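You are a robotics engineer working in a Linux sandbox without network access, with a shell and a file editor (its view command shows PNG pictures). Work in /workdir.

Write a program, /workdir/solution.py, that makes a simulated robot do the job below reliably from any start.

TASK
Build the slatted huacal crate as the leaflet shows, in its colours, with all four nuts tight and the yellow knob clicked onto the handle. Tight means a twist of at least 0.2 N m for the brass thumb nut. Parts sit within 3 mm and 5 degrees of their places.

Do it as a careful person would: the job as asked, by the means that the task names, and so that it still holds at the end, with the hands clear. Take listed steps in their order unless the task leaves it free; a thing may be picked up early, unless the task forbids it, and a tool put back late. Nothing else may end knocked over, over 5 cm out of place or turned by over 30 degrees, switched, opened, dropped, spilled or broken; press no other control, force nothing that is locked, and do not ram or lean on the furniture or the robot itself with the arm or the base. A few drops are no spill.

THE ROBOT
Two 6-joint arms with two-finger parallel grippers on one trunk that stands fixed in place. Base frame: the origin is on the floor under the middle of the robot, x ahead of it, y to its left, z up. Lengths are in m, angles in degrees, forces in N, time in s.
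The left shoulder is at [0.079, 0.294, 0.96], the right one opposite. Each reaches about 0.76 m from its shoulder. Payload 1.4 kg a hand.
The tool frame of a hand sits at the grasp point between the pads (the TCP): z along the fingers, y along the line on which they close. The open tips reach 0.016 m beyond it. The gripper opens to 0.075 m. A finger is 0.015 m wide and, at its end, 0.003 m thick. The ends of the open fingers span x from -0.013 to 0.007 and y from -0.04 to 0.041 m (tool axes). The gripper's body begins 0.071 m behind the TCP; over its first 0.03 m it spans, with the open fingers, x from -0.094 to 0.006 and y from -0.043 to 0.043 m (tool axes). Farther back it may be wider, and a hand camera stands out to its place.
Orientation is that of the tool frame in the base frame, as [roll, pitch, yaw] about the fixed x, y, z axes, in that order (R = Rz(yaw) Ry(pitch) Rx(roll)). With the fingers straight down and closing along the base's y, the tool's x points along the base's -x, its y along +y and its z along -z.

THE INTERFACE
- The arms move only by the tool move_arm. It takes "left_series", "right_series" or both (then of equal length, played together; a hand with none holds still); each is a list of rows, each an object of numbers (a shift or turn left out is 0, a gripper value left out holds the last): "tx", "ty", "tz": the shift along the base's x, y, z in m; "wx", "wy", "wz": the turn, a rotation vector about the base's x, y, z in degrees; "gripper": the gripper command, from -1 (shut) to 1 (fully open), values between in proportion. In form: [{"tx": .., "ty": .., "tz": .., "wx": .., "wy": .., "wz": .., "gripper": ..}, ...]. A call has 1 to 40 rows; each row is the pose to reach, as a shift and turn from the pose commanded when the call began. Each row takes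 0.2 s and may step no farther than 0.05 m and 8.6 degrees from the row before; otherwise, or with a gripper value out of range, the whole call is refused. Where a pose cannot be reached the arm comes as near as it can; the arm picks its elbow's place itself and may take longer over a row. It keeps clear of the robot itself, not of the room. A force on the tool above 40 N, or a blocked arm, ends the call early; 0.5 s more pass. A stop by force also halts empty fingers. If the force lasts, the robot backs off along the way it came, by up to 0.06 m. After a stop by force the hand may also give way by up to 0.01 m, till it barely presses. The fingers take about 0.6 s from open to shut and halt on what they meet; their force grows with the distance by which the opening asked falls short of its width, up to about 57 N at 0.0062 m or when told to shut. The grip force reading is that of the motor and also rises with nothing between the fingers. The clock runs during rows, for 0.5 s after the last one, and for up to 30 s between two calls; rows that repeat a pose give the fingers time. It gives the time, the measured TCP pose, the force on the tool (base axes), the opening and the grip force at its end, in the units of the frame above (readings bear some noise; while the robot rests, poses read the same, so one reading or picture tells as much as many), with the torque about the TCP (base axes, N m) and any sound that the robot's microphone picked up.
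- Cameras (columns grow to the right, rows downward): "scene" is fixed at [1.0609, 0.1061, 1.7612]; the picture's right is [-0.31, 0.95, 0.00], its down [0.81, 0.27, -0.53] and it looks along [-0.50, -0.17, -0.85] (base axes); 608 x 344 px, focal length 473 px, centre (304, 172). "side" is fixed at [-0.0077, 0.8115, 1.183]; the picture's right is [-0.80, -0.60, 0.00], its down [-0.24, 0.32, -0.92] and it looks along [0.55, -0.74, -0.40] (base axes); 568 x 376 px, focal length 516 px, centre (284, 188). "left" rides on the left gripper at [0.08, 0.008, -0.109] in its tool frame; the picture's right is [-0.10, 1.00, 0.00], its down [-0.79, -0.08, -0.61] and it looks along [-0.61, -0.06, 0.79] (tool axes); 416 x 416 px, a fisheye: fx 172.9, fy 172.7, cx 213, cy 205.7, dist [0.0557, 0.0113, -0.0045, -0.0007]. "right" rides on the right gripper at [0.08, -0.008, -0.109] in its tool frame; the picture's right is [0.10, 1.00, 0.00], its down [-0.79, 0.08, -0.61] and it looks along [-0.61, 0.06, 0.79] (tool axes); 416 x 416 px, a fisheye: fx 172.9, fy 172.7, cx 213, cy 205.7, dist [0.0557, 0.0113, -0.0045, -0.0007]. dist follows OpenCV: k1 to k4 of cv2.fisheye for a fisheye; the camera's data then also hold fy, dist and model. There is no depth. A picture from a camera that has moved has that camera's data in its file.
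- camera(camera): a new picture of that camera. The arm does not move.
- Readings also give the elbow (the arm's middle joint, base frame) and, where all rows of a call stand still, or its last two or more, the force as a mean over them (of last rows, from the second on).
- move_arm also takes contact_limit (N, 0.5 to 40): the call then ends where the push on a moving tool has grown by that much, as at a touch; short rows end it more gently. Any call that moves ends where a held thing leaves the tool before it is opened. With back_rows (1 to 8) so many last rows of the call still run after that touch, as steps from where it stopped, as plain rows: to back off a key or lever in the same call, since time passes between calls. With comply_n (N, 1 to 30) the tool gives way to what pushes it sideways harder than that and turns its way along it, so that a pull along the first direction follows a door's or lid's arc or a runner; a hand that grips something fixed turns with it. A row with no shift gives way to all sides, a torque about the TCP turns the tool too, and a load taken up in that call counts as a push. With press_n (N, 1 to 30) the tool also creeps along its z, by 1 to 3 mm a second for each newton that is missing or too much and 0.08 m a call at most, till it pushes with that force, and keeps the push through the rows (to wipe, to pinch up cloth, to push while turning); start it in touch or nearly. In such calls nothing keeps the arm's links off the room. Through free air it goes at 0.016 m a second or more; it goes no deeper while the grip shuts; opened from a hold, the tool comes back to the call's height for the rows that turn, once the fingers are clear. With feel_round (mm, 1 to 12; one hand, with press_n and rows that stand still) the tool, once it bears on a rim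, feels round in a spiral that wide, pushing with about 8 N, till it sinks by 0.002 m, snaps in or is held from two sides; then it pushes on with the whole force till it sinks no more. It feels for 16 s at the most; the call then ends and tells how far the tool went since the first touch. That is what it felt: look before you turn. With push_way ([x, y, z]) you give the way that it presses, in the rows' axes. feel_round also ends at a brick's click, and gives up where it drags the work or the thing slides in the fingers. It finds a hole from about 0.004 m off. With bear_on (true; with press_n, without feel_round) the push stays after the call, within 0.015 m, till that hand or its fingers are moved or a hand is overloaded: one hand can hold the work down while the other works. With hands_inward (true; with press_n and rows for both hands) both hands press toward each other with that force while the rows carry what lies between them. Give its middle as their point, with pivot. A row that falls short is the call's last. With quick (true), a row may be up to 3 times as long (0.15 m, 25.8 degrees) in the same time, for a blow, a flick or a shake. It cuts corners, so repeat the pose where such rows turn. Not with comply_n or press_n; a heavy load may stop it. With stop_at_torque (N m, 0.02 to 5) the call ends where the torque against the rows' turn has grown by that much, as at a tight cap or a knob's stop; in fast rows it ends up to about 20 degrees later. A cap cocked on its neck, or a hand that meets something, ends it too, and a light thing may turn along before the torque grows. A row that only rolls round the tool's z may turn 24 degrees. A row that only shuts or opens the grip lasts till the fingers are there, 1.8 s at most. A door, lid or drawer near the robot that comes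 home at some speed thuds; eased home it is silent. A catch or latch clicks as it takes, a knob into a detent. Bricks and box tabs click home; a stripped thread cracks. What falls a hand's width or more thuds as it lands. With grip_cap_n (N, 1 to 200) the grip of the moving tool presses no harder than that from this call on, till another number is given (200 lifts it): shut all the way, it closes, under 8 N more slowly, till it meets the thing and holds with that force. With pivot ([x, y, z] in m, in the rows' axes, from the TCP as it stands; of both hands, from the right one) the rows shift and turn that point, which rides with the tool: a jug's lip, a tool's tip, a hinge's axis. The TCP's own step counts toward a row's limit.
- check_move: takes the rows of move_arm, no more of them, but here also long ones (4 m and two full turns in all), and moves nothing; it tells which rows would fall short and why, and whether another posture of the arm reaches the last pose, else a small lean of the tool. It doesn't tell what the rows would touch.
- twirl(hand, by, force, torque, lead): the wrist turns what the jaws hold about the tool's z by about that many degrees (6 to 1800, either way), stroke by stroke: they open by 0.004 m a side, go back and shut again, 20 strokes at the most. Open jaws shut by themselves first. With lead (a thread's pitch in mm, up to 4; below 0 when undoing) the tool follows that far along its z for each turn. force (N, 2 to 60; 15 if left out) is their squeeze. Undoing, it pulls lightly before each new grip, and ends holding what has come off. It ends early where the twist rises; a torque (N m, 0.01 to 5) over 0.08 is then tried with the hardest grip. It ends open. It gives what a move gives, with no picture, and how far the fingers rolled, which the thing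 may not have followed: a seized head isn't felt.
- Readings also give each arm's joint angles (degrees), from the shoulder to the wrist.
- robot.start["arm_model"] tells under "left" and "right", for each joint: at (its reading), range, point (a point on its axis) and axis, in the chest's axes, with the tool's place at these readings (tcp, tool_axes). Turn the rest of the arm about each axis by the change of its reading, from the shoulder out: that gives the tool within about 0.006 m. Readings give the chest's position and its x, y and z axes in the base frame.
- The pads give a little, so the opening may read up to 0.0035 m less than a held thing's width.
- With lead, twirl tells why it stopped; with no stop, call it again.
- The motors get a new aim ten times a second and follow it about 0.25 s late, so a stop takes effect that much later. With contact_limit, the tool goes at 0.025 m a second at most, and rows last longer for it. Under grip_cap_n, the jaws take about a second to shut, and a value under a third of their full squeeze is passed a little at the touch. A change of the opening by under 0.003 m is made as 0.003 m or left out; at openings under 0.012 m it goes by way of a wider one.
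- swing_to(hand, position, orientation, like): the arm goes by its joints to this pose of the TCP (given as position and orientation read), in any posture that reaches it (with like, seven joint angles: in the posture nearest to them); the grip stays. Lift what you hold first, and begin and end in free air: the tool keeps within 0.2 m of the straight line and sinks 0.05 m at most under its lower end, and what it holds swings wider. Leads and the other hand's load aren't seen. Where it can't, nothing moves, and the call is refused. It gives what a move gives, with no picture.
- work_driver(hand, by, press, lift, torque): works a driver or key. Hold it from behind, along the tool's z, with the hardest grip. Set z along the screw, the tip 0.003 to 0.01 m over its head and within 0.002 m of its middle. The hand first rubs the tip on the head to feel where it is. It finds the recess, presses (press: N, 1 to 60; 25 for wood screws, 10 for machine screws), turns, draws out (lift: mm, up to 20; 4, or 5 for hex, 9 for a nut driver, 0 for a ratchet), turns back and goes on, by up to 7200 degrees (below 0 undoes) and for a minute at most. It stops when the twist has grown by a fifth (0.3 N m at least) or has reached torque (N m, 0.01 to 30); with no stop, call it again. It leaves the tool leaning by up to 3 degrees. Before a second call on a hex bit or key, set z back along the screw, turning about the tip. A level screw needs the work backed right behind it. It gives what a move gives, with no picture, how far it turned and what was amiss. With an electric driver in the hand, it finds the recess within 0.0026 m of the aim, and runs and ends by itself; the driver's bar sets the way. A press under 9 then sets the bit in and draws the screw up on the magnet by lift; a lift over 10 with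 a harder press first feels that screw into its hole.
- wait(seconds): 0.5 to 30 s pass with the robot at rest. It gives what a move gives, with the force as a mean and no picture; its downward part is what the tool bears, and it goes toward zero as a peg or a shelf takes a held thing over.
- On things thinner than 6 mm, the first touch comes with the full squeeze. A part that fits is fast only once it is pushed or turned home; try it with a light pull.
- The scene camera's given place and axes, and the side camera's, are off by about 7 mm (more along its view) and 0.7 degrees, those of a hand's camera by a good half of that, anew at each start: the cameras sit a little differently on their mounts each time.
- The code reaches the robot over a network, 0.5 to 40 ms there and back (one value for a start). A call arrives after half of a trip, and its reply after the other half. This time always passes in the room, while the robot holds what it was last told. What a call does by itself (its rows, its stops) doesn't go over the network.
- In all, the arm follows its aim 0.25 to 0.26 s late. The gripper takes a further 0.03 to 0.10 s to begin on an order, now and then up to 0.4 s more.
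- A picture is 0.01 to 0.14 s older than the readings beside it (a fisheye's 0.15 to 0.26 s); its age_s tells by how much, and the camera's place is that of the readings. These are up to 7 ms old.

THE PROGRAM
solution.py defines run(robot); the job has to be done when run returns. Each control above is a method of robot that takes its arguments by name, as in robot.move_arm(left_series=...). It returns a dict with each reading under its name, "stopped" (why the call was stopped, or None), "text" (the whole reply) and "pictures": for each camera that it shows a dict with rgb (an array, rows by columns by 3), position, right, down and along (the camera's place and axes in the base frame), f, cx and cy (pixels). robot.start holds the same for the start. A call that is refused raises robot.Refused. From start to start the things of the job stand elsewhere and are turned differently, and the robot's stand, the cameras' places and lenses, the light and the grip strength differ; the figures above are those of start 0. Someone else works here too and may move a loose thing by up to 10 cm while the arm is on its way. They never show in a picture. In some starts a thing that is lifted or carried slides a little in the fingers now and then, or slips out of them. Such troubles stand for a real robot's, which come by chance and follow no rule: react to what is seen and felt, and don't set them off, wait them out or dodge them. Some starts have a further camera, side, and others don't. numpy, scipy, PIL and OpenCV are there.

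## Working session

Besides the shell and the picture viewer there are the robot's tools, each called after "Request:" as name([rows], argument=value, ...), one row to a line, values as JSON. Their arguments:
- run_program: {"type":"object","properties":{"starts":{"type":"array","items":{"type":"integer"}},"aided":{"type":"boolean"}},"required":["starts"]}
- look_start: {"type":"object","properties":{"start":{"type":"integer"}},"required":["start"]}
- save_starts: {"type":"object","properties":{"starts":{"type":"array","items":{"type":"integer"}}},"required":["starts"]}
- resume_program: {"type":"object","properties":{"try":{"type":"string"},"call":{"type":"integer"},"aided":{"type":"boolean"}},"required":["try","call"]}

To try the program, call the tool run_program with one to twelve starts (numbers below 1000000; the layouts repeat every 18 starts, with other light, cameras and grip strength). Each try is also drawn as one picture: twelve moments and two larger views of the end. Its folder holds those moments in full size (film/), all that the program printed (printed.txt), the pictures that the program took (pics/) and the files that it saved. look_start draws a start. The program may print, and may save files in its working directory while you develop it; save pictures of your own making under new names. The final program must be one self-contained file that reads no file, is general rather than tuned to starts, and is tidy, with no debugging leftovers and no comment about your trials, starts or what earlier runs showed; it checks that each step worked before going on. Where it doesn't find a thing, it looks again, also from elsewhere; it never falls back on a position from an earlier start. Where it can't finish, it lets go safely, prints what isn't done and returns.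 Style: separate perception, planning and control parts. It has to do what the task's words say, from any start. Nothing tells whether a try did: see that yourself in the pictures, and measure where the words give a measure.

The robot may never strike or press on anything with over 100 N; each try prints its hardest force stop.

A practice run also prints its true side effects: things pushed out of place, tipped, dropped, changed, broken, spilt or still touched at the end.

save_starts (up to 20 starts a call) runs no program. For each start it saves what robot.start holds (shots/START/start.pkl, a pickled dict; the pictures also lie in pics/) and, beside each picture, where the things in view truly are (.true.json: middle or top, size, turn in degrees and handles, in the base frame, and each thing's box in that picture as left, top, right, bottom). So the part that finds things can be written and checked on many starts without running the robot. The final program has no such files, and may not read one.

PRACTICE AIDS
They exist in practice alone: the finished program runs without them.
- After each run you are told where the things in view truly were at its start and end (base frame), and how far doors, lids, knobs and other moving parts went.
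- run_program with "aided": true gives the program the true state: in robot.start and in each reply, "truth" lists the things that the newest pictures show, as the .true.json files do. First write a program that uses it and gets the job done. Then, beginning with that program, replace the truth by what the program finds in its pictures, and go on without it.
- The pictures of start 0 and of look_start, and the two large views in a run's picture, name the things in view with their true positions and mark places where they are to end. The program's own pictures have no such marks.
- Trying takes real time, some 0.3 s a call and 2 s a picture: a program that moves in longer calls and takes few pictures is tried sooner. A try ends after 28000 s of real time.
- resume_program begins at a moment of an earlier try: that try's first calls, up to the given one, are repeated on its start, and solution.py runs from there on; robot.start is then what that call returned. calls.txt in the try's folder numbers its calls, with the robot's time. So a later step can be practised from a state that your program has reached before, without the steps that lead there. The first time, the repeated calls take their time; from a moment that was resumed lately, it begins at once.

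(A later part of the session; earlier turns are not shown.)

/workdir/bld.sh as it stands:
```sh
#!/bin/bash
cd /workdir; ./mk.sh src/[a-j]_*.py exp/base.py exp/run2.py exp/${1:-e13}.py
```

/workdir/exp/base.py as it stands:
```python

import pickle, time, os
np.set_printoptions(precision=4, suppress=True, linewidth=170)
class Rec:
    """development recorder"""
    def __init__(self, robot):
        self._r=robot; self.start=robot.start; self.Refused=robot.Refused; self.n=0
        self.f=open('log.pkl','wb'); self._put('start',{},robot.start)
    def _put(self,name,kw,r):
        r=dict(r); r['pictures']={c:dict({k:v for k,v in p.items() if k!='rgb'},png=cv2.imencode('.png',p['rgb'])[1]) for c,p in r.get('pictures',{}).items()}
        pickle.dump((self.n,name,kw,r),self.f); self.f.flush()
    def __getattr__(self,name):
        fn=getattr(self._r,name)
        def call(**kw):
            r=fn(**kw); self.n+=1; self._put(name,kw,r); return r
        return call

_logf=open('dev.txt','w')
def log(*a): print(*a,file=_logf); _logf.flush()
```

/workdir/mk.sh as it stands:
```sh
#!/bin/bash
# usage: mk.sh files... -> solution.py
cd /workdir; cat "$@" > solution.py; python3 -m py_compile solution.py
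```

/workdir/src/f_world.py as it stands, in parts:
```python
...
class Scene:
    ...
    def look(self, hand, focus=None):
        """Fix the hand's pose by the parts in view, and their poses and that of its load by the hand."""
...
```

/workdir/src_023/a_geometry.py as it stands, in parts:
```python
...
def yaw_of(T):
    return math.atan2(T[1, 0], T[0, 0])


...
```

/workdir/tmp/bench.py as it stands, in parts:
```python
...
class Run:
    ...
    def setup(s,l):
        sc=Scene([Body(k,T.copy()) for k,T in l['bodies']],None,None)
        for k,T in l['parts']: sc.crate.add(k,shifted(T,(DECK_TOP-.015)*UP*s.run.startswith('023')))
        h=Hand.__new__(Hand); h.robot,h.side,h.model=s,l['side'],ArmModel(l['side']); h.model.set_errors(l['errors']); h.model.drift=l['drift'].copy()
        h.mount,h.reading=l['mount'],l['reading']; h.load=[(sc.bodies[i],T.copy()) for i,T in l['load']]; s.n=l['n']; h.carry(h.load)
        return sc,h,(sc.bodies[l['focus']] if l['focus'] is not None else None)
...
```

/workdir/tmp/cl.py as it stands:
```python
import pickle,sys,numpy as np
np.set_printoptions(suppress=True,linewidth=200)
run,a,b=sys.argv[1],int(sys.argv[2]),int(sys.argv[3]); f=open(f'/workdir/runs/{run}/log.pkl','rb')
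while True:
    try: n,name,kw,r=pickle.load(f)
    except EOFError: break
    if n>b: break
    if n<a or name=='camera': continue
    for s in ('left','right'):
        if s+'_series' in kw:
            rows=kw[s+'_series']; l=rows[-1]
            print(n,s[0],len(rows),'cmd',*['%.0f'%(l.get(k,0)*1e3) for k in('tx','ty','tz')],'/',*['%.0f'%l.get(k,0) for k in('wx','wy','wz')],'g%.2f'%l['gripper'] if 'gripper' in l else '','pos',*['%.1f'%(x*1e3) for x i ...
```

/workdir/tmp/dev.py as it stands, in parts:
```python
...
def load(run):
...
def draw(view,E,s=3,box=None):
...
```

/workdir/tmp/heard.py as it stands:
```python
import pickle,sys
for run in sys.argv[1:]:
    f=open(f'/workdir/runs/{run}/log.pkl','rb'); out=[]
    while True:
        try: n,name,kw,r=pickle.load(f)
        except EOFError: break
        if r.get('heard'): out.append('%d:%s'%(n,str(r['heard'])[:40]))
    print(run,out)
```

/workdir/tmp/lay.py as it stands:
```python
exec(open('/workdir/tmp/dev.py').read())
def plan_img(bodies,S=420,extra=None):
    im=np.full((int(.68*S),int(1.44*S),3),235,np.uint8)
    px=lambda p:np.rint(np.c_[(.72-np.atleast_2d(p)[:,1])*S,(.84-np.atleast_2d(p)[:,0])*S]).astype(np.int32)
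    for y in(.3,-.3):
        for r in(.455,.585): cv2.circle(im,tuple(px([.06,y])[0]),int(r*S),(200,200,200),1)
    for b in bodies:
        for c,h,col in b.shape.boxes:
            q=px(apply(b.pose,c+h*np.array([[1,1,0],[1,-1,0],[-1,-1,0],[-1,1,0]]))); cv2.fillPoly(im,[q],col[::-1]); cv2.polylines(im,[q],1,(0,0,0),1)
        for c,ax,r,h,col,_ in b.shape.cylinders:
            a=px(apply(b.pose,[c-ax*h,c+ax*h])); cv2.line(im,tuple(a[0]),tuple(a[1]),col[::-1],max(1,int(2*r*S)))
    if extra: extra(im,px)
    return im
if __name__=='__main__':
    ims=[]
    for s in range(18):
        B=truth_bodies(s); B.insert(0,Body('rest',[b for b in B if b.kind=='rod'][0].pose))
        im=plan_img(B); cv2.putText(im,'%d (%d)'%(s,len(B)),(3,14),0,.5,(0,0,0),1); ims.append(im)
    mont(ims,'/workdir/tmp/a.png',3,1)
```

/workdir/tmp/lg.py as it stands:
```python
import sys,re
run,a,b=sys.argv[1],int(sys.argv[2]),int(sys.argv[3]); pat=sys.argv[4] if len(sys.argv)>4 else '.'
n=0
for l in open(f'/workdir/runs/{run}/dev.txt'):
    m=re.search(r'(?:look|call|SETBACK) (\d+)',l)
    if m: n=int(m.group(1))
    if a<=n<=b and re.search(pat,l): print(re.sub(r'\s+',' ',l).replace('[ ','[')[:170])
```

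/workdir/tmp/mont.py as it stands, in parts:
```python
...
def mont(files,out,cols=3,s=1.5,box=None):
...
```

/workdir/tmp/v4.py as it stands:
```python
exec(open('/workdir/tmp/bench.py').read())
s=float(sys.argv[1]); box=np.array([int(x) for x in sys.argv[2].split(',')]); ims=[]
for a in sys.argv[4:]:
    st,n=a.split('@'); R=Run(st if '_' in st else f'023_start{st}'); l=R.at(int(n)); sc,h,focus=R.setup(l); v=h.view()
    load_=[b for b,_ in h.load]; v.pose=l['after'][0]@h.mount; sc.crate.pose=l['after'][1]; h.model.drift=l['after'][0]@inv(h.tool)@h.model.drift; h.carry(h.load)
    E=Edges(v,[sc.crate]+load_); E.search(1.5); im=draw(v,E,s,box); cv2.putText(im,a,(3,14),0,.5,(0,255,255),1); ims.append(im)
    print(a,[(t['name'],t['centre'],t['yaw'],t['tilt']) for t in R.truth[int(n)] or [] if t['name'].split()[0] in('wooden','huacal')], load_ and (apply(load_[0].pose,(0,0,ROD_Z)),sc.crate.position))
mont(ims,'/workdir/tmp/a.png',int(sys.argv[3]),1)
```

```bash
cd /workdir; python3 - <<'E'
import pickle,glob,numpy as np
S=pickle.load(open('/workdir/tmp/scenes.pkl','rb')); print(sorted(S))
for s in range(18):
    f=glob.glob(f'/workdir/runs/023_start{s}/state_28.pkl')
    if s not in S and f:
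        d=pickle.load(open(f[0],'rb')); un=lambda a: np.unpackbits(a).reshape(480,900)>0
        S[s]=dict(errors=[h['errors'] for h in d['hands']],bodies=d['bodies'],table=un(d['table']),other=un(d['clutter']))
print(sorted(S)); pickle.dump(S,open('/workdir/tmp/scenes.pkl','wb'))
E
(timeout 550 python3 tmp/mock.py 2 3 4 5 6 7 8 > tmp/m1.txt 2>&1 &  timeout 550 python3 tmp/mock.py 10 11 12 13 14 15 16 17 > tmp/m2.txt 2>&1; wait); cat tmp/m1.txt tmp/m2.txt | sed -E 's/N[0-9]+ RUN[lr]/N/g; s/HOLDr TIGH.*TIGHr/T/; s/#+/#/g'
```

```text
[0, 1, 4, 6, 9, 11, 14, 15]
[0, 1, 2, 3, 4, 5, 6, 7, 9, 10, 11, 12, 13, 14, 15, 16, 17]
2 cpu 27 robot 1295 r:rest(-70,18) >0.32,-0.62 l:green(5,18) >0.40,0.30 r:nut(0,0) >0.38,-0.30 r:nut(0,0) >0.38,-0.36 l:white(5,18) >0.42,0.40 l:red(5,25) >0.36,0.42 PULLr16 PULLl4 l:nut(0,0) >0.38,0.24 l:red(-5,18) >0.60,0.20 #N r:nut(0,18) NUTr52 RUNr r:nut(0,18) NUTr52 RUNr r:nut(0,39) NUTr38 RUNl T r:rod(-114,32) RODr HOLDl r:knob(0,0) >0.34,-0.14 l:knob(0,38) KNOBl CRATEl0.13 r:rest(-70,18) >0.36,-0.12
3 cpu 21 robot 1157 r:rest(-70,18) >0.40,-0.42 r:blue(0,18) >0.38,-0.26 r:short(0,18) >0.28,-0.28 DRAGr-short6 PULLl12 PULLr4 #N N N l:nut(0,25) NUTl32 RUNr T r:rod(-114,32) RODr HOLDl l:knob(0,38) KNOBl CRATEr-0.06 r:rest(70,39) >0.33,0.18
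4 cpu 23 robot 1298 r:rest(-70,18) >0.62,-0.38 l:nut(0,0) >0.34,0.28 r:nut(0,0) >0.38,-0.30 l:nut(0,0) >0.34,0.22 r:nut(0,0) >0.42,-0.26 PULLl16 PULLr9 PULLl4 DRAGl-red4 l:red(-33,25) >0.38,0.38 #DRAGl-white7 #DRAGr-short12 #N N r:nut(0,18) NUTr52 RUNr r:nut(0,18) NUTr52 RUNr T r:rod(-114,32) RODr HOLDl r:knob(0,0) >0.36,-0.14 l:knob(0,30) KNOBl CRATEl0.13 r:rest(-70,18) >0.37,-0.11
5 cpu 20 robot 1225 r:rest(-70,0) >0.30,-0.44 r:blue(0,18) >0.40,-0.26 l:nut(0,0) >0.36,0.26 l:red(5,25) >0.34,0.52 PULLl12 PULLr9 #N N l:nut(0,25) NUTl51 RUNr l:nut(0,39) NUTl36 RUNr T r:rod(-114,39) RODr HOLDl l:knob(0,32) >0.40,0.30 l:knob(0,38) KNOBl CRATEl0.24 r:rest(-70,18) >0.39,-0.00
6 cpu 21 robot 1231 r:rest(-70,18) >0.42,-0.26 l:nut(0,0) >0.40,0.32 r:blue(0,18) >0.48,-0.28 r:blue(0,18) >0.28,-0.26 PULLl16 PULLl16 PULLl2 #N N N l:nut(0,25) NUTl32 RUNr HOLDl TIGHr TIGHr HOLDr TIGHl TIGHl r:rod(-114,32) RODr HOLDl r:knob(0,25) >0.30,0.22 l:knob(0,38) KNOBl CRATEl0.41 r:rest(-70,18) >0.35,0.16
7 cpu 26 robot 1235 r:rest(70,18) >0.44,-0.42 l:nut(0,0) >0.44,0.28 l:white(-5,18) >0.32,0.32 r:nut(0,0) >0.34,-0.22 PULLr12 PULLl16 PULLl6 #r:nut(0,18) NUTr53 RUNr N N N T r:rod(-114,32) RODr HOLDl r:knob(0,0) >0.38,-0.14 l:knob(0,30) KNOBl CRATEl0.20 r:rest(-70,18) >0.37,-0.05
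Traceback (most recent call last):
  File "/workdir/tmp/mock.py", line 46, in <module>
    sc,H=scene_of(s); J=mock_job(sc,H); LOG.clear(); t=time.time(); ims.append(plan_img(sc.bodies)); shown=False
         ~~~~~~~~^^^
  File "/workdir/tmp/mock.py", line 31, in scene_of
    d=pickle.load(open('/workdir/tmp/scenes.pkl','rb'))[s]; H=[MH('left'),MH('right')]
      ~~~~~~~~~~~~~~~~~~~~~~~~~~~~~~~~~~~~~~~~~~~~~~~~~^^^
KeyError: 8
10 cpu 28 robot 1190 r:rest(-70,18) >0.48,-0.34 r:nut(0,0) >0.34,-0.26 PULLl12 PULLl16 PULLr2 r:nut(0,0) >0.46,-0.26 #N r:nut(0,18) NUTr52 RUNr r:nut(0,18) NUTr52 RUNr N T r:rod(-114,32) RODr HOLDl r:knob(0,0) >0.24,0.14 l:knob(0,38) KNOBl CRATEr-0.14 r:rest(70,18) >0.32,0.10
11 cpu 23 robot 1219 r:rest(-70,18) >0.38,-0.34 r:blue(0,18) >0.44,-0.46 r:red(-19,45) >0.42,-0.52 l:white(-5,32) >0.56,0.64 PULLl12 PULLl16 PULLl12 #N N N l:nut(0,39) NUTl34 RUNr T r:rod(-114,32) RODr HOLDl r:knob(0,0) >0.34,-0.14 l:knob(0,38) KNOBl CRATEr-0.09 r:rest(70,39) >0.38,0.16
12 cpu 20 robot 1187 r:rest(-70,18) >0.62,-0.22 l:short(0,18) >0.36,0.32 l:nut(0,0) >0.44,0.36 l:nut(0,39) >0.34,0.38 PULLr16 PULLl12 PULLl2 #DRAGl-short12 #N N N l:nut(0,32) NUTl32 RUNr T r:rod(-114,32) RODr HOLDl l:knob(0,38) KNOBl CRATEl0.24 r:rest(-70,18) >0.42,-0.00
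13 cpu 24 robot 1247 r:rest(70,18) >0.38,-0.52 r:blue(0,18) >0.34,-0.28 l:nut(0,0) >0.38,0.32 l:nut(0,0) >0.34,0.28 l:red(-5,18) >0.38,0.38 PULLl12 PULLr9 l:white(-5,25) >0.56,0.14 #N N N l:nut(0,25) NUTl30 RUNr T r:rod(-114,32) RODr HOLDl r:knob(0,0) >0.50,-0.02 l:knob(0,38) KNOBl CRATEl0.12 r:rest(-70,18) >0.39,-0.12
14 cpu 24 robot 1216 r:rest(70,18) >0.38,-0.60 r:nut(0,0) >0.38,-0.28 l:white(5,18) >0.36,0.34 l:red(-5,39) >0.48,0.42 PULLr16 PULLr16 PULLr16 #DRAGr-short10 #N N r:nut(0,18) NUTr53 RUNr l:nut(0,39) NUTl32 RUNr HOLDl TIGHr TIGHr HOLDr TIGHl TIGHl r:rod(-114,32) RODr HOLDl r:knob(0,32) >0.36,0.22 l:knob(0,30) KNOBl CRATEl0.17 r:rest(-70,18) >0.40,-0.08
15 cpu 17 robot 1140 r:rest(-70,18) >0.60,-0.14 r:short(0,18) >0.40,-0.32 PULLl16 PULLl12 #N N N l:nut(0,25) NUTl34 RUNr T r:rod(-114,32) RODr HOLDl l:knob(0,32) >0.40,0.30 l:knob(0,30) KNOBl CRATEr-0.18 r:rest(70,39) >0.38,0.07
16 cpu 24 robot 1226 r:rest(-70,18) >0.34,-0.34 l:short(0,18) >0.34,0.34 r:nut(0,0) >0.40,-0.24 r:knob(0,0) >0.46,-0.26 r:blue(0,18) >0.38,-0.18 PULLl12 PULLl16 #N N N r:nut(0,18) NUTr52 RUNr T r:rod(-114,32) RODr HOLDl r:knob(0,0) >0.36,-0.14 l:knob(0,38) KNOBl CRATEr-0.04 r:rest(70,45) >0.35,0.21
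17 cpu 28 robot 1237 r:rest(70,18) >0.40,-0.46 r:nut(0,0) >0.38,-0.30 l:nut(0,0) >0.36,0.22 l:white(-5,18) >0.38,0.36 l:red(-5,18) >0.38,0.46 PULLr16 PULLr9 #DRAGr-short4 #N N r:nut(0,18) NUTr52 RUNr l:nut(0,39) NUTl36 RUNr T r:rod(-114,32) RODr HOLDl r:knob(0,0) >0.38,-0.14 l:knob(0,30) KNOBl CRATEl0.28 r:rest(-70,18) >0.37,0.04
```

```bash
cd /workdir; ./bld.sh
```

```text
(no output)
```

Request:
run_program(starts=[17,2], aided=true)

```text
start 17: the program ran to its end; ended at 3285 s after 2071 calls; force stops 0; side effects: none; picture: runs/024_start17/film.png
truly, at the start (base frame, m): huacal floor middle [0.536, -0.055, 0.803], turned -42.0 degrees; short slat middle [0.533, -0.211, 0.747], turned 3.0 degrees; short slat middle [0.561, -0.282, 0.747], turned -5.0 degrees; red slat middle [0.458, 0.266, 0.747], turned 0.0 degrees; red slat middle [0.553, 0.112, 0.747], turned 1.0 degrees; short slat middle [0.552, -0.436, 0.747], turned 171.0 degrees; short slat middle [0.634, -0.377, 0.747], turned 2.0 degrees; white slat middle [0.502, 0.163, 0.747], turned -3.0 degrees; white slat middle [0.454, 0.311, 0.747], turned 0.0 degrees; short slat middle [0.537, -0.553, 0.747], turned -116.0 degrees; short slat middle [0.311, -0.444, 0.747], turned -74.0 degrees; green slat middle [0.441, 0.496, 0.747], turned 141.0 degrees; green slat middle [0.505, 0.217, 0.747], turned 2.0 degrees; blue handle end middle [0.336, -0.261, 0.773], turned 66.0 degrees; blue handle end middle [0.436, -0.329, 0.773], turned -83.0 degrees; wooden handle rod middle [0.363, 0.031, 0.758], turned -179.0 degrees
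truly, at the end (base frame, m): huacal floor middle [0.422, 0.172, 0.803], turned -33.0 degrees; short slat middle [0.342, 0.224, 0.763], turned 57.0 degrees; short slat middle [0.501, 0.121, 0.791], turned 57.0 degrees; red slat middle [0.456, 0.224, 0.777], turned -33.0 degrees; red slat middle [0.389, 0.119, 0.777], turned -33.0 degrees; short slat middle [0.342, 0.223, 0.791], turned -123.0 degrees; short slat middle [0.342, 0.224, 0.819], turned 57.0 degrees; white slat middle [0.389, 0.12, 0.805], turned -33.0 degrees; white slat middle [0.456, 0.223, 0.805], turned -33.0 degrees; short slat middle [0.501, 0.12, 0.819], turned 57.0 degrees; short slat middle [0.502, 0.121, 0.763], turned 57.0 degrees; green slat middle [0.389, 0.12, 0.833], turned 147.0 degrees; green slat middle [0.456, 0.223, 0.833], turned -33.0 degrees; blue handle end middle [0.343, 0.223, 0.873], turned -123.0 degrees; blue handle end middle [0.502, 0.12, 0.873], turned 57.0 degrees; wooden handle rod middle [0.493, -0.151, 0.749], turned 127.0 degrees
Setback: a slat sticks at the threads
Setback: a slat sticks at the threads
Setback: a slat sticks at the threads
Setback: a nut would not go on its post
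Setback: a nut would not go on its post
Setback: the right arm was stopped: stopped in row 5 (left hand): the held thing left the tool; the commanded pose is now the measured one
Setback: the right arm was stopped: out of reach
Setback: the right arm was stopped: out of reach
Setback: there is no free way
Not done: the handle rod, the knob, putting the rod's rest back.
calls 2070

start 2: the program ran to its end; ended at 2689 s after 1727 calls; force stops 0; side effects: none; picture: runs/024_start2/film.png
truly, at the start (base frame, m): huacal floor middle [0.482, -0.116, 0.803], turned -91.0 degrees; short slat middle [0.32, -0.347, 0.747], turned 114.0 degrees; short slat middle [0.651, -0.305, 0.747], turned 12.0 degrees; red slat middle [0.495, 0.195, 0.747], turned 9.0 degrees; red slat middle [0.577, 0.044, 0.747], turned 175.0 degrees; short slat middle [0.563, -0.402, 0.747], turned 155.0 degrees; short slat middle [0.484, -0.619, 0.747], turned 96.0 degrees; white slat middle [0.546, 0.126, 0.747], turned -7.0 degrees; white slat middle [0.529, 0.252, 0.747], turned 2.0 degrees; short slat middle [0.635, -0.617, 0.747], turned -176.0 degrees; short slat middle [0.65, -0.493, 0.747], turned -170.0 degrees; green slat middle [0.571, 0.331, 0.747], turned -19.0 degrees; green slat middle [0.293, 0.158, 0.747], turned 92.0 degrees; blue handle end middle [0.339, -0.476, 0.773], turned 170.0 degrees; blue handle end middle [0.432, -0.331, 0.773], turned -84.0 degrees; wooden handle rod middle [0.362, -0.116, 0.758], turned 175.0 degrees
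truly, at the end (base frame, m): huacal floor middle [0.373, 0.117, 0.803], turned -96.0 degrees; short slat middle [0.364, 0.022, 0.763], turned 174.0 degrees; short slat middle [0.383, 0.212, 0.791], turned -5.0 degrees; red slat middle [0.435, 0.11, 0.777], turned -96.0 degrees; red slat middle [0.312, 0.123, 0.777], turned 84.0 degrees; short slat middle [0.383, 0.211, 0.763], turned 174.0 degrees; short slat middle [0.365, 0.023, 0.791], turned 174.0 degrees; white slat middle [0.311, 0.122, 0.805], turned -96.0 degrees; white slat middle [0.435, 0.11, 0.805], turned -96.0 degrees; short slat middle [0.363, 0.022, 0.819], turned 174.0 degrees; short slat middle [0.382, 0.212, 0.819], turned 174.0 degrees; green slat middle [0.434, 0.11, 0.833], turned -96.0 degrees; green slat middle [0.312, 0.122, 0.833], turned 84.0 degrees; blue handle end middle [0.364, 0.023, 0.873], turned 174.0 degrees; blue handle end middle [0.383, 0.211, 0.873], turned -6.0 degrees; wooden handle rod middle [0.373, 0.115, 0.889], turned 174.0 degrees
Setback: the nut part is not where it was
Setback: the short part is not where it was
Setback: a slat sticks at the threads
Setback: a slat sticks at the threads
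The crate is built.
calls 1726
```

```bash
cd /workdir; ls runs | tail -3; python3 tmp/heard.py 024_start2 024_start17; python3 tmp/lg.py 024_start2 1440 1730 '^rod|^knob|press|eased|head|home|crate|pick|put|seen|hold|SETB' | cut -c1-140
```

```text
023_start7
024_start17
024_start2
024_start2 ['1678:snap']
024_start17 ['2068:thud']
hold left 0.0331 
pick right rod [0.301 -0.622 0.74 ] grasp -0.114 32.0 True t 2405.1 
rod right t 2432.5 
hold left 0.0331 
 seen [-3.8 -0.8 1. ] 
 seen [4.2 -0.5 -12.4] 
 seen [-3.4 0.5 -0.3] 
 seen [1.7 -1.6 -8.5] 
 home [-1. -1.6 2. ] [-1.8 -3.5 1.9] 
pick right knob [0.365 -0.56 0.74 ] grasp 0.0 0.0 True t 2525.1 
put right knob [0.5 -0.04 0.74] -60.0 
pick left knob [0.499 -0.04 0.74 ] grasp 0.0 38.0 True t 2529.5 
knob left t 2583.5 
 head 0.0226 
 seen [-0.6 1. -4.6] 
 press 0.0 [0. 6.8 1.8] [-1.8 -7.7 4.5] [0. 0. 0.] [0. 0. 0.] None 
 press 1.3 [0.2 8.8 3.3] [-2. -7.3 3.4] [0.4 -0.9 -0.4] [0.1 -0.8 -0.1] snap 
 eased 0.9 [0.7 2.5 0.8] [-0.9 -2.2 3.8] 
crate left [0.3682 0.1309 1.4961] 
pick right rest [0.3 -0.622 0.74 ] grasp -0.07 18.0 True t 2635.3 
put right rest [0.362 -0.115 0.74 ] 86.0 
```

View /workdir/runs/024_start2/film.png

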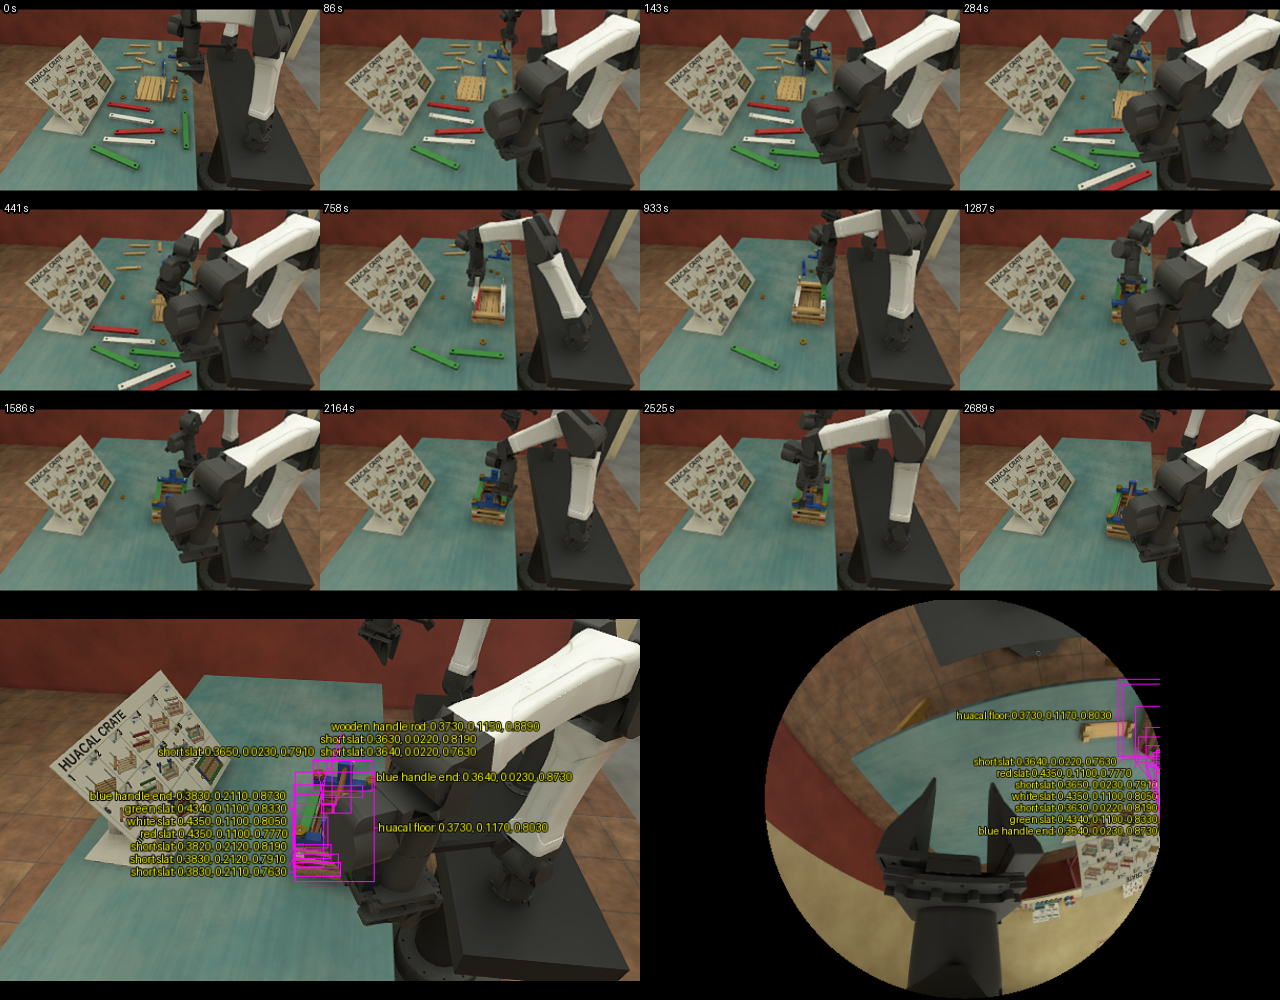

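```bash
cd /workdir; ls -l --time-style=full-iso runs/024_start*/calls.txt runs/024_start*/solution.py | cut -c30-; python3 tmp/lg.py 024_start17 1880 2100 '^rod|^knob|tighten|look|peck|over|pick|put|seen|hold|SETB|draw|lost| at ' | cut -c1-130 | tail -62
```

```text
14 1970-01-01 00:00:00.000000000 +0000 runs/024_start17/calls.txt
48 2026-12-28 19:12:37.667583889 +0000 runs/024_start17/solution.py
17 1970-01-01 00:00:00.000000000 +0000 runs/024_start2/calls.txt
48 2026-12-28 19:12:38.068716821 +0000 runs/024_start2/solution.py
hold right 0.033 
tighten left [0.095 0.062 0.114] 
 look 1893 [0.4 2.3 -2. ] 0.38 *flo484/1099 
 look 1895 [0.2 -0. 0.1] 0.21 *flo440/1051 
 look 1900 [-0.2 -0.5 0.3] 0.18 *flo363/992 
 look 1907 [0.1 -0.6 0.4] 0.12 *flo349/896 
tighten left [0.095 -0.062 0.114] 
 look 1916 [-0.1 1.9 -1.5] 0.16 *flo352/747 
 look 1918 [0. 0.2 -0.2] 0.17 *flo302/688 
 look 1923 [0.1 -0.4 0.5] 0.19 *flo272/570 
 look 1930 [0.1 -1. 0.7] 0.18 *flo411/1013 
 look 1937 [0.1 0.2 -0.1] 0.18 *flo484/1092 
 look 1951 [0. 0.7 -0.5] 0.17 *flo457/1065 
 look 1954 [0.2 -0.2 -0. ] 0.11 *flo386/949 
hold left 0.033 
tighten right [-0.095 0.062 0.114] 
 look 1962 [-0.1 0.7 -1.3] 0.12 *flo333/758 
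 look 1965 [-0. -0.4 0.1] 0.08 *flo277/706 
 look 1970 [0.1 -0.6 0.4] 0.08 *flo225/637 
 look 1975 [0. 0.1 0.1] 0.07 *flo292/870 
tighten right [-0.095 -0.062 0.114] 
 look 1984 [0.1 0.1 0. ] 0.09 *flo447/1033 
 look 1987 [-0.2 0.2 -0.3] 0.11 *flo433/941 
 look 1993 [-0. -0.5 0.3] 0.06 *flo326/761 
 look 1998 [0.1 -0.2 0.1] 0.05 *flo422/1012 
 look 2004 [-0.1 0.1 -0.1] 0.14 *flo396/970 
pick right rod [0.401 -0.461 0.74 ] grasp -0.114 32.0 True t 3195.5 
 look 2017 [0.3 0.2 -1.1] 0.01 flo0/0 *rod77/112 
 look 2020 [0.5 -0.3 0.1] 0.05 flo0/0 *rod70/103 
 at [0.2 0.4 -0.2] 
rod right t 3217.9 
 look 2033 [0.1 1.2 -1.3] 0.1 *flo475/1084 
 look 2035 [0. 1.1 -0.3] 0.21 *flo396/979 
hold left 0.033 
 look 2043 [-2.3 1.1 -1.8] 0.12 *flo93/186 
 over [13.9 -2.5 18. ] 
 look 2046 [0.4 0. -0.3] 0.12 *flo68/169 
 over [1.4 0.1 0.9] 
 look 2049 [-0. -0.5 0.2] 0.04 *flo73/169 
 over [-0.2 -0.5 -1.1] 
 peck [0. 0.] [-3. 0.6 -8.6] [0.6 -2.1 0.2] 
 look 2051 [0.3 -0.2 0.1] 0.04 *flo76/179 
 seen [-3.4 0.2 -10.1] 
 look 2053 [0.3 -0.7 -2.3] 0.05 *flo18/61 
 at [-46.8 -5.3 202.9] [2. -11.8 -0.2] 
 look 2055 [2.6 -1.6 -1.2] 0.14 *flo4/33 
 at [-81.3 -14.9 192. ] [2.1 -19.9 -0.4] 
 look 2057 [0.2 -0.4 -2.2] 0.04 *flo2/26 
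 at [-109.1 -16.7 173.6] [1.4 -23. -1.1] 
 over [-109.1 -16.7 141.6] 
SETBACK 2059 the right arm was stopped: stopped in row 5 (left hand): the held thing left the tool; the commanded pose is now the 
 draw back 0.26 
put right rod [0.52 -0.16 0.74] 45.0 
 draw back 0.07 
SETBACK 2065 the right arm was stopped: out of reach 
 draw back 0.06 
put right rod [0.52 -0.34 0.74] -45.0 
 draw back 0.06 
SETBACK 2067 the right arm was stopped: out of reach 
put right rod [0.52 -0.34 0.74] -45.0 
SETBACK 2067 there is no free way 
put right rod [0.52 -0.34 0.74] -45.0 
```

```bash
cd /workdir; for r in 17 2; do python3 tmp/lg.py 024_start$r 0 1300 '^thread|peck|down|SETB' | awk '/^thread/{printf "\n%s %s: ",$2,$3; next} /SETB/{printf "SETBACK"; next} /peck/{printf "p"; next} /down/{printf " d[%s %s]",$3,$4}' | tr -d '[]' | head -24; done
```

```text
right short: p d-13.5 -14.1
right short: p d-7.4 -8.6
left red: p d-11.3 -10.6
left red: ppp d-9.8 -9.2
right short: p d-11.2 -10.6
right short: p d-8.7 -8.4
left white: p d-13. -11.5
left white: p d-0.8 -1.2 d-0.6 -1.9 d-1. -2.7 d-4.3 -5.3 d-0.6 -2.2 d-0.6 -2.9 d-3.1 -5.5 d-0.2 -2.2SETBACK
left white: p d-0.3 0.2 d-0.2 0.1 d-0.3 -0.5 d-3.5 -4. d0.2 -0.6 d-0.6 -2.4 d-1.6 -1.9 d0.2 -0.9SETBACK
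left white: p d-8.1 -8.3
right short: p d-7.7 -8.6
right short: p d-10.2 -10.
left green: p d-11.9 -13.6
left green: p d-11.2 -10.3
right blue: pp d-9.9 -9.2
right blue: pp d-7.4 -5.7 d-1.7 0.1 d-1.7 -0.4 d-1.9 -0.1 d-1.4 -0.2 d-2.3 -1.4 d-1.2 -0.5 d-1.2 -0.6SETBACK
left blue: p d-11.8 -12.1pp dright -0.095ppppppppppppppppppppppppppppppppppppppppppSETBACKpppppppppppppppSETBACK
right short: p d-10. -9.7
right short: p d-6.2 -4.7 d-2.4 -1.3 d-1.5 -0.3 d-8.8 -8.3
left red: p d-8.9 -8.3
left red: p d-13.1 -12.4
right short: p d-1.3 -0.3 d-7.7 -7.5
right short: p d-8.2 -9.
left white: p d-8.7 -9.1
left white: ppp d-7. -6.5
right short: pp d-10.8 -11.8SETBACK
right short: p d-10.3 -11.3
left green: p d-8.9 -7.3
left green: p d-8.3 -8.
right blue: p d-3.6 -2.1 d-2.6 -1.6 d-2.9 -1.8 d-3.3 -2. d-1.5 -0.5 d-2.8 -1.8 d-3.1 -1.7 d-2.5 -1.4SETBACK
right blue: p d-12. -11.6
right blue: p d-1.6 -1.1 d-1.3 -0.2 d-1.5 0. d-2.8 -1. d-2.4 -0.7 d-1. 0.4 d-1.1 -0.1 d-2.4 -1.1SETBACK
right blue: p d-8.5 -7.5pppp dleft 0.095ppppp dright -0.095pppp dright -0.095ppp dleft 0.095
```

```bash
cd /workdir; python3 tmp/replay.py 024_start17 2>&1 | tail -1 & python3 tmp/replay.py 024_start2 2>&1 | tail -1; wait; python3 tmp/v4.py 3 130,110,300,290 4 024_start17@2046 024_start17@2049 024_start17@2051 024_start17@2053 | cut -c1-260; python3 tmp/cl.py 024_start17 2044 2056 | cut -c1-130;  grep -A12 "look 2046" runs/024_start17/dev.txt | grep load
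```

```text
024_start2 317 1724 84.349508646
024_start17 329 2057 105.045430089
024_start17@2046 [('huacal floor', [0.362, 0.023, 0.803], -89.0, 0), ('wooden handle rod', [0.372, -0.21, 0.888], -174.0, 90)] (array([ 0.379, -0.201,  0.889]), array([0.356, 0.023, 0.74 ]))
024_start17@2049 [('huacal floor', [0.362, 0.023, 0.803], -89.0, 0), ('wooden handle rod', [0.378, -0.208, 0.888], -176.0, 90)] (array([ 0.385, -0.199,  0.89 ]), array([0.354, 0.022, 0.74 ]))
024_start17@2051 [('huacal floor', [0.362, 0.023, 0.803], -89.0, 0), ('wooden handle rod', [0.377, -0.195, 0.885], -176.0, 91)] (array([ 0.383, -0.185,  0.887]), array([0.353, 0.02 , 0.74 ]))
024_start17@2053 [('huacal floor', [0.364, 0.028, 0.803], -88.0, 0), ('wooden handle rod', [0.381, -0.191, 0.883], -170.0, 90)] (array([ 0.388, -0.182,  0.864]), array([0.355, 0.018, 0.74 ]))
2044 r 6 cmd 6 14 -4 / -2 -0 2  pos 380.9 -322.3 896.2 yaw -86.0 F 0 0 -0 T 0.01 0.04 -0.01 w 22.6 
2045 r 6 cmd 0 1 -1 / -1 -0 -0  pos 380.3 -322.2 892.7 yaw -86.0 F 0 -1 -0 T -0.04 -0.01 -0.02 w 22.6 
2047 r 6 cmd 11 2 1 / -1 -0 3  pos 392.6 -320.7 894.9 yaw -82.8 F -0 -0 -0 T -0.03 -0.04 0.01 w 22.6 
2048 r 6 cmd -1 0 -1 / 0 0 -0  pos 392.0 -319.6 894.4 yaw -83.0 F 0 0 -1 T -0.01 0.02 -0.01 w 22.6 
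2050 r 10 cmd 1 17 0 / -0 0 1  pos 391.2 -306.2 892.4 yaw -82.7 F 1 -2 0 T 0.09 0.06 0.04 w 22.6 
2052 r 7 cmd -5 52 0 / -0 0 1  pos 395.0 -297.7 889.1 yaw -82.6 F 2 -12 -0 T 0.01 0.03 0.19 w 22.6 
2054 r 13 cmd -8 59 -0 / -0 0 -0  pos 388.1 -271.6 886.0 yaw -86.6 F 2 -20 -0 T -0.06 0.0 -0.02 w 22.6 
2056 r 17 cmd -6 58 1 / -0 -0 -0  pos 368.2 -243.4 883.2 yaw -93.3 F 1 -23 -1 T -0.26 0.02 -0.78 w 23.0 
      load 76/82 76/82 [-0.  -0.   0.7] [ 0.  -0.3 -0.2]
      load 77/79 77/79 [-0.  -0.1  0.1] [-0.  -0.1  0. ]
      load 77/79 77/79 [0.  0.  0.1] [ 0.  0. -0.]
      load 8/65 8/65 [0.  0.1 0.1] [-0.   0.   0.1]
```

View /workdir/tmp/a.png

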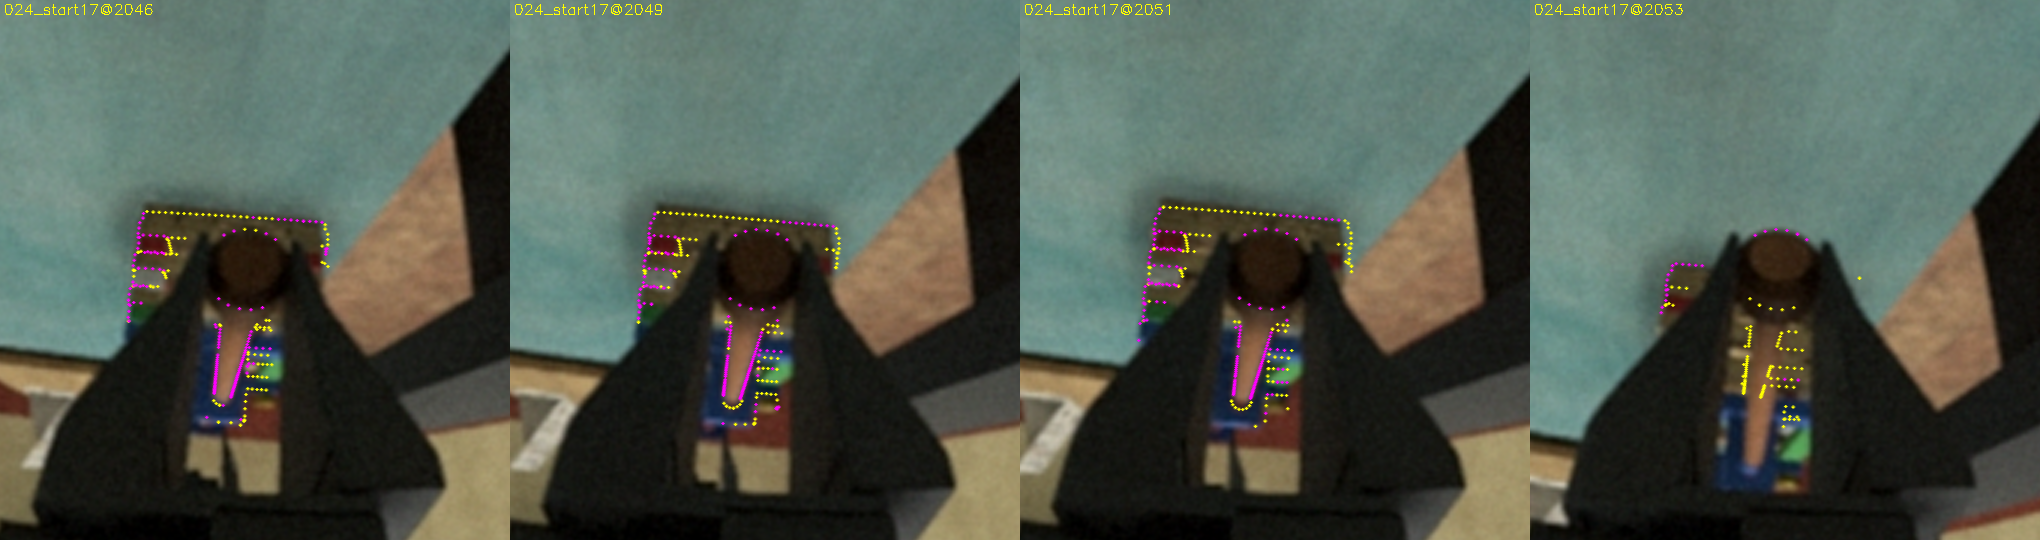

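```bash
cd /workdir; cat > tmp/b5.py <<'E'
exec(open('/workdir/tmp/bench.py').read())
ims=[]
for run in ('024_start17','024_start2','023_start3','023_start5','023_start7','023_start12'):
    R=Run(run); l=[l for l in R.looks if 'insert_rod' in l['chain'] and l['load']][0]
    sc,h,focus=R.setup(l); y0=yaw_of(sc.crate.pose); v=sc.look(h,focus)
    print(run,l['n'],'yaw change %.1f'%np.degrees(yaw_of(sc.crate.pose)-y0))
    v.rgb=v.rgb*1.5
    ims.append(draw(v,None,4,(155,165,265,285)))
mont(ims,'/workdir/tmp/a.png',3,1)
E
python3 tmp/b5.py
```

```text
024_start17 2043 yaw change 2.4
024_start2 1549 yaw change 0.1
023_start3 1547 yaw change 0.8
023_start5 1444 yaw change 0.1
023_start7 1525 yaw change 0.2
023_start12 1453 yaw change 0.3
```

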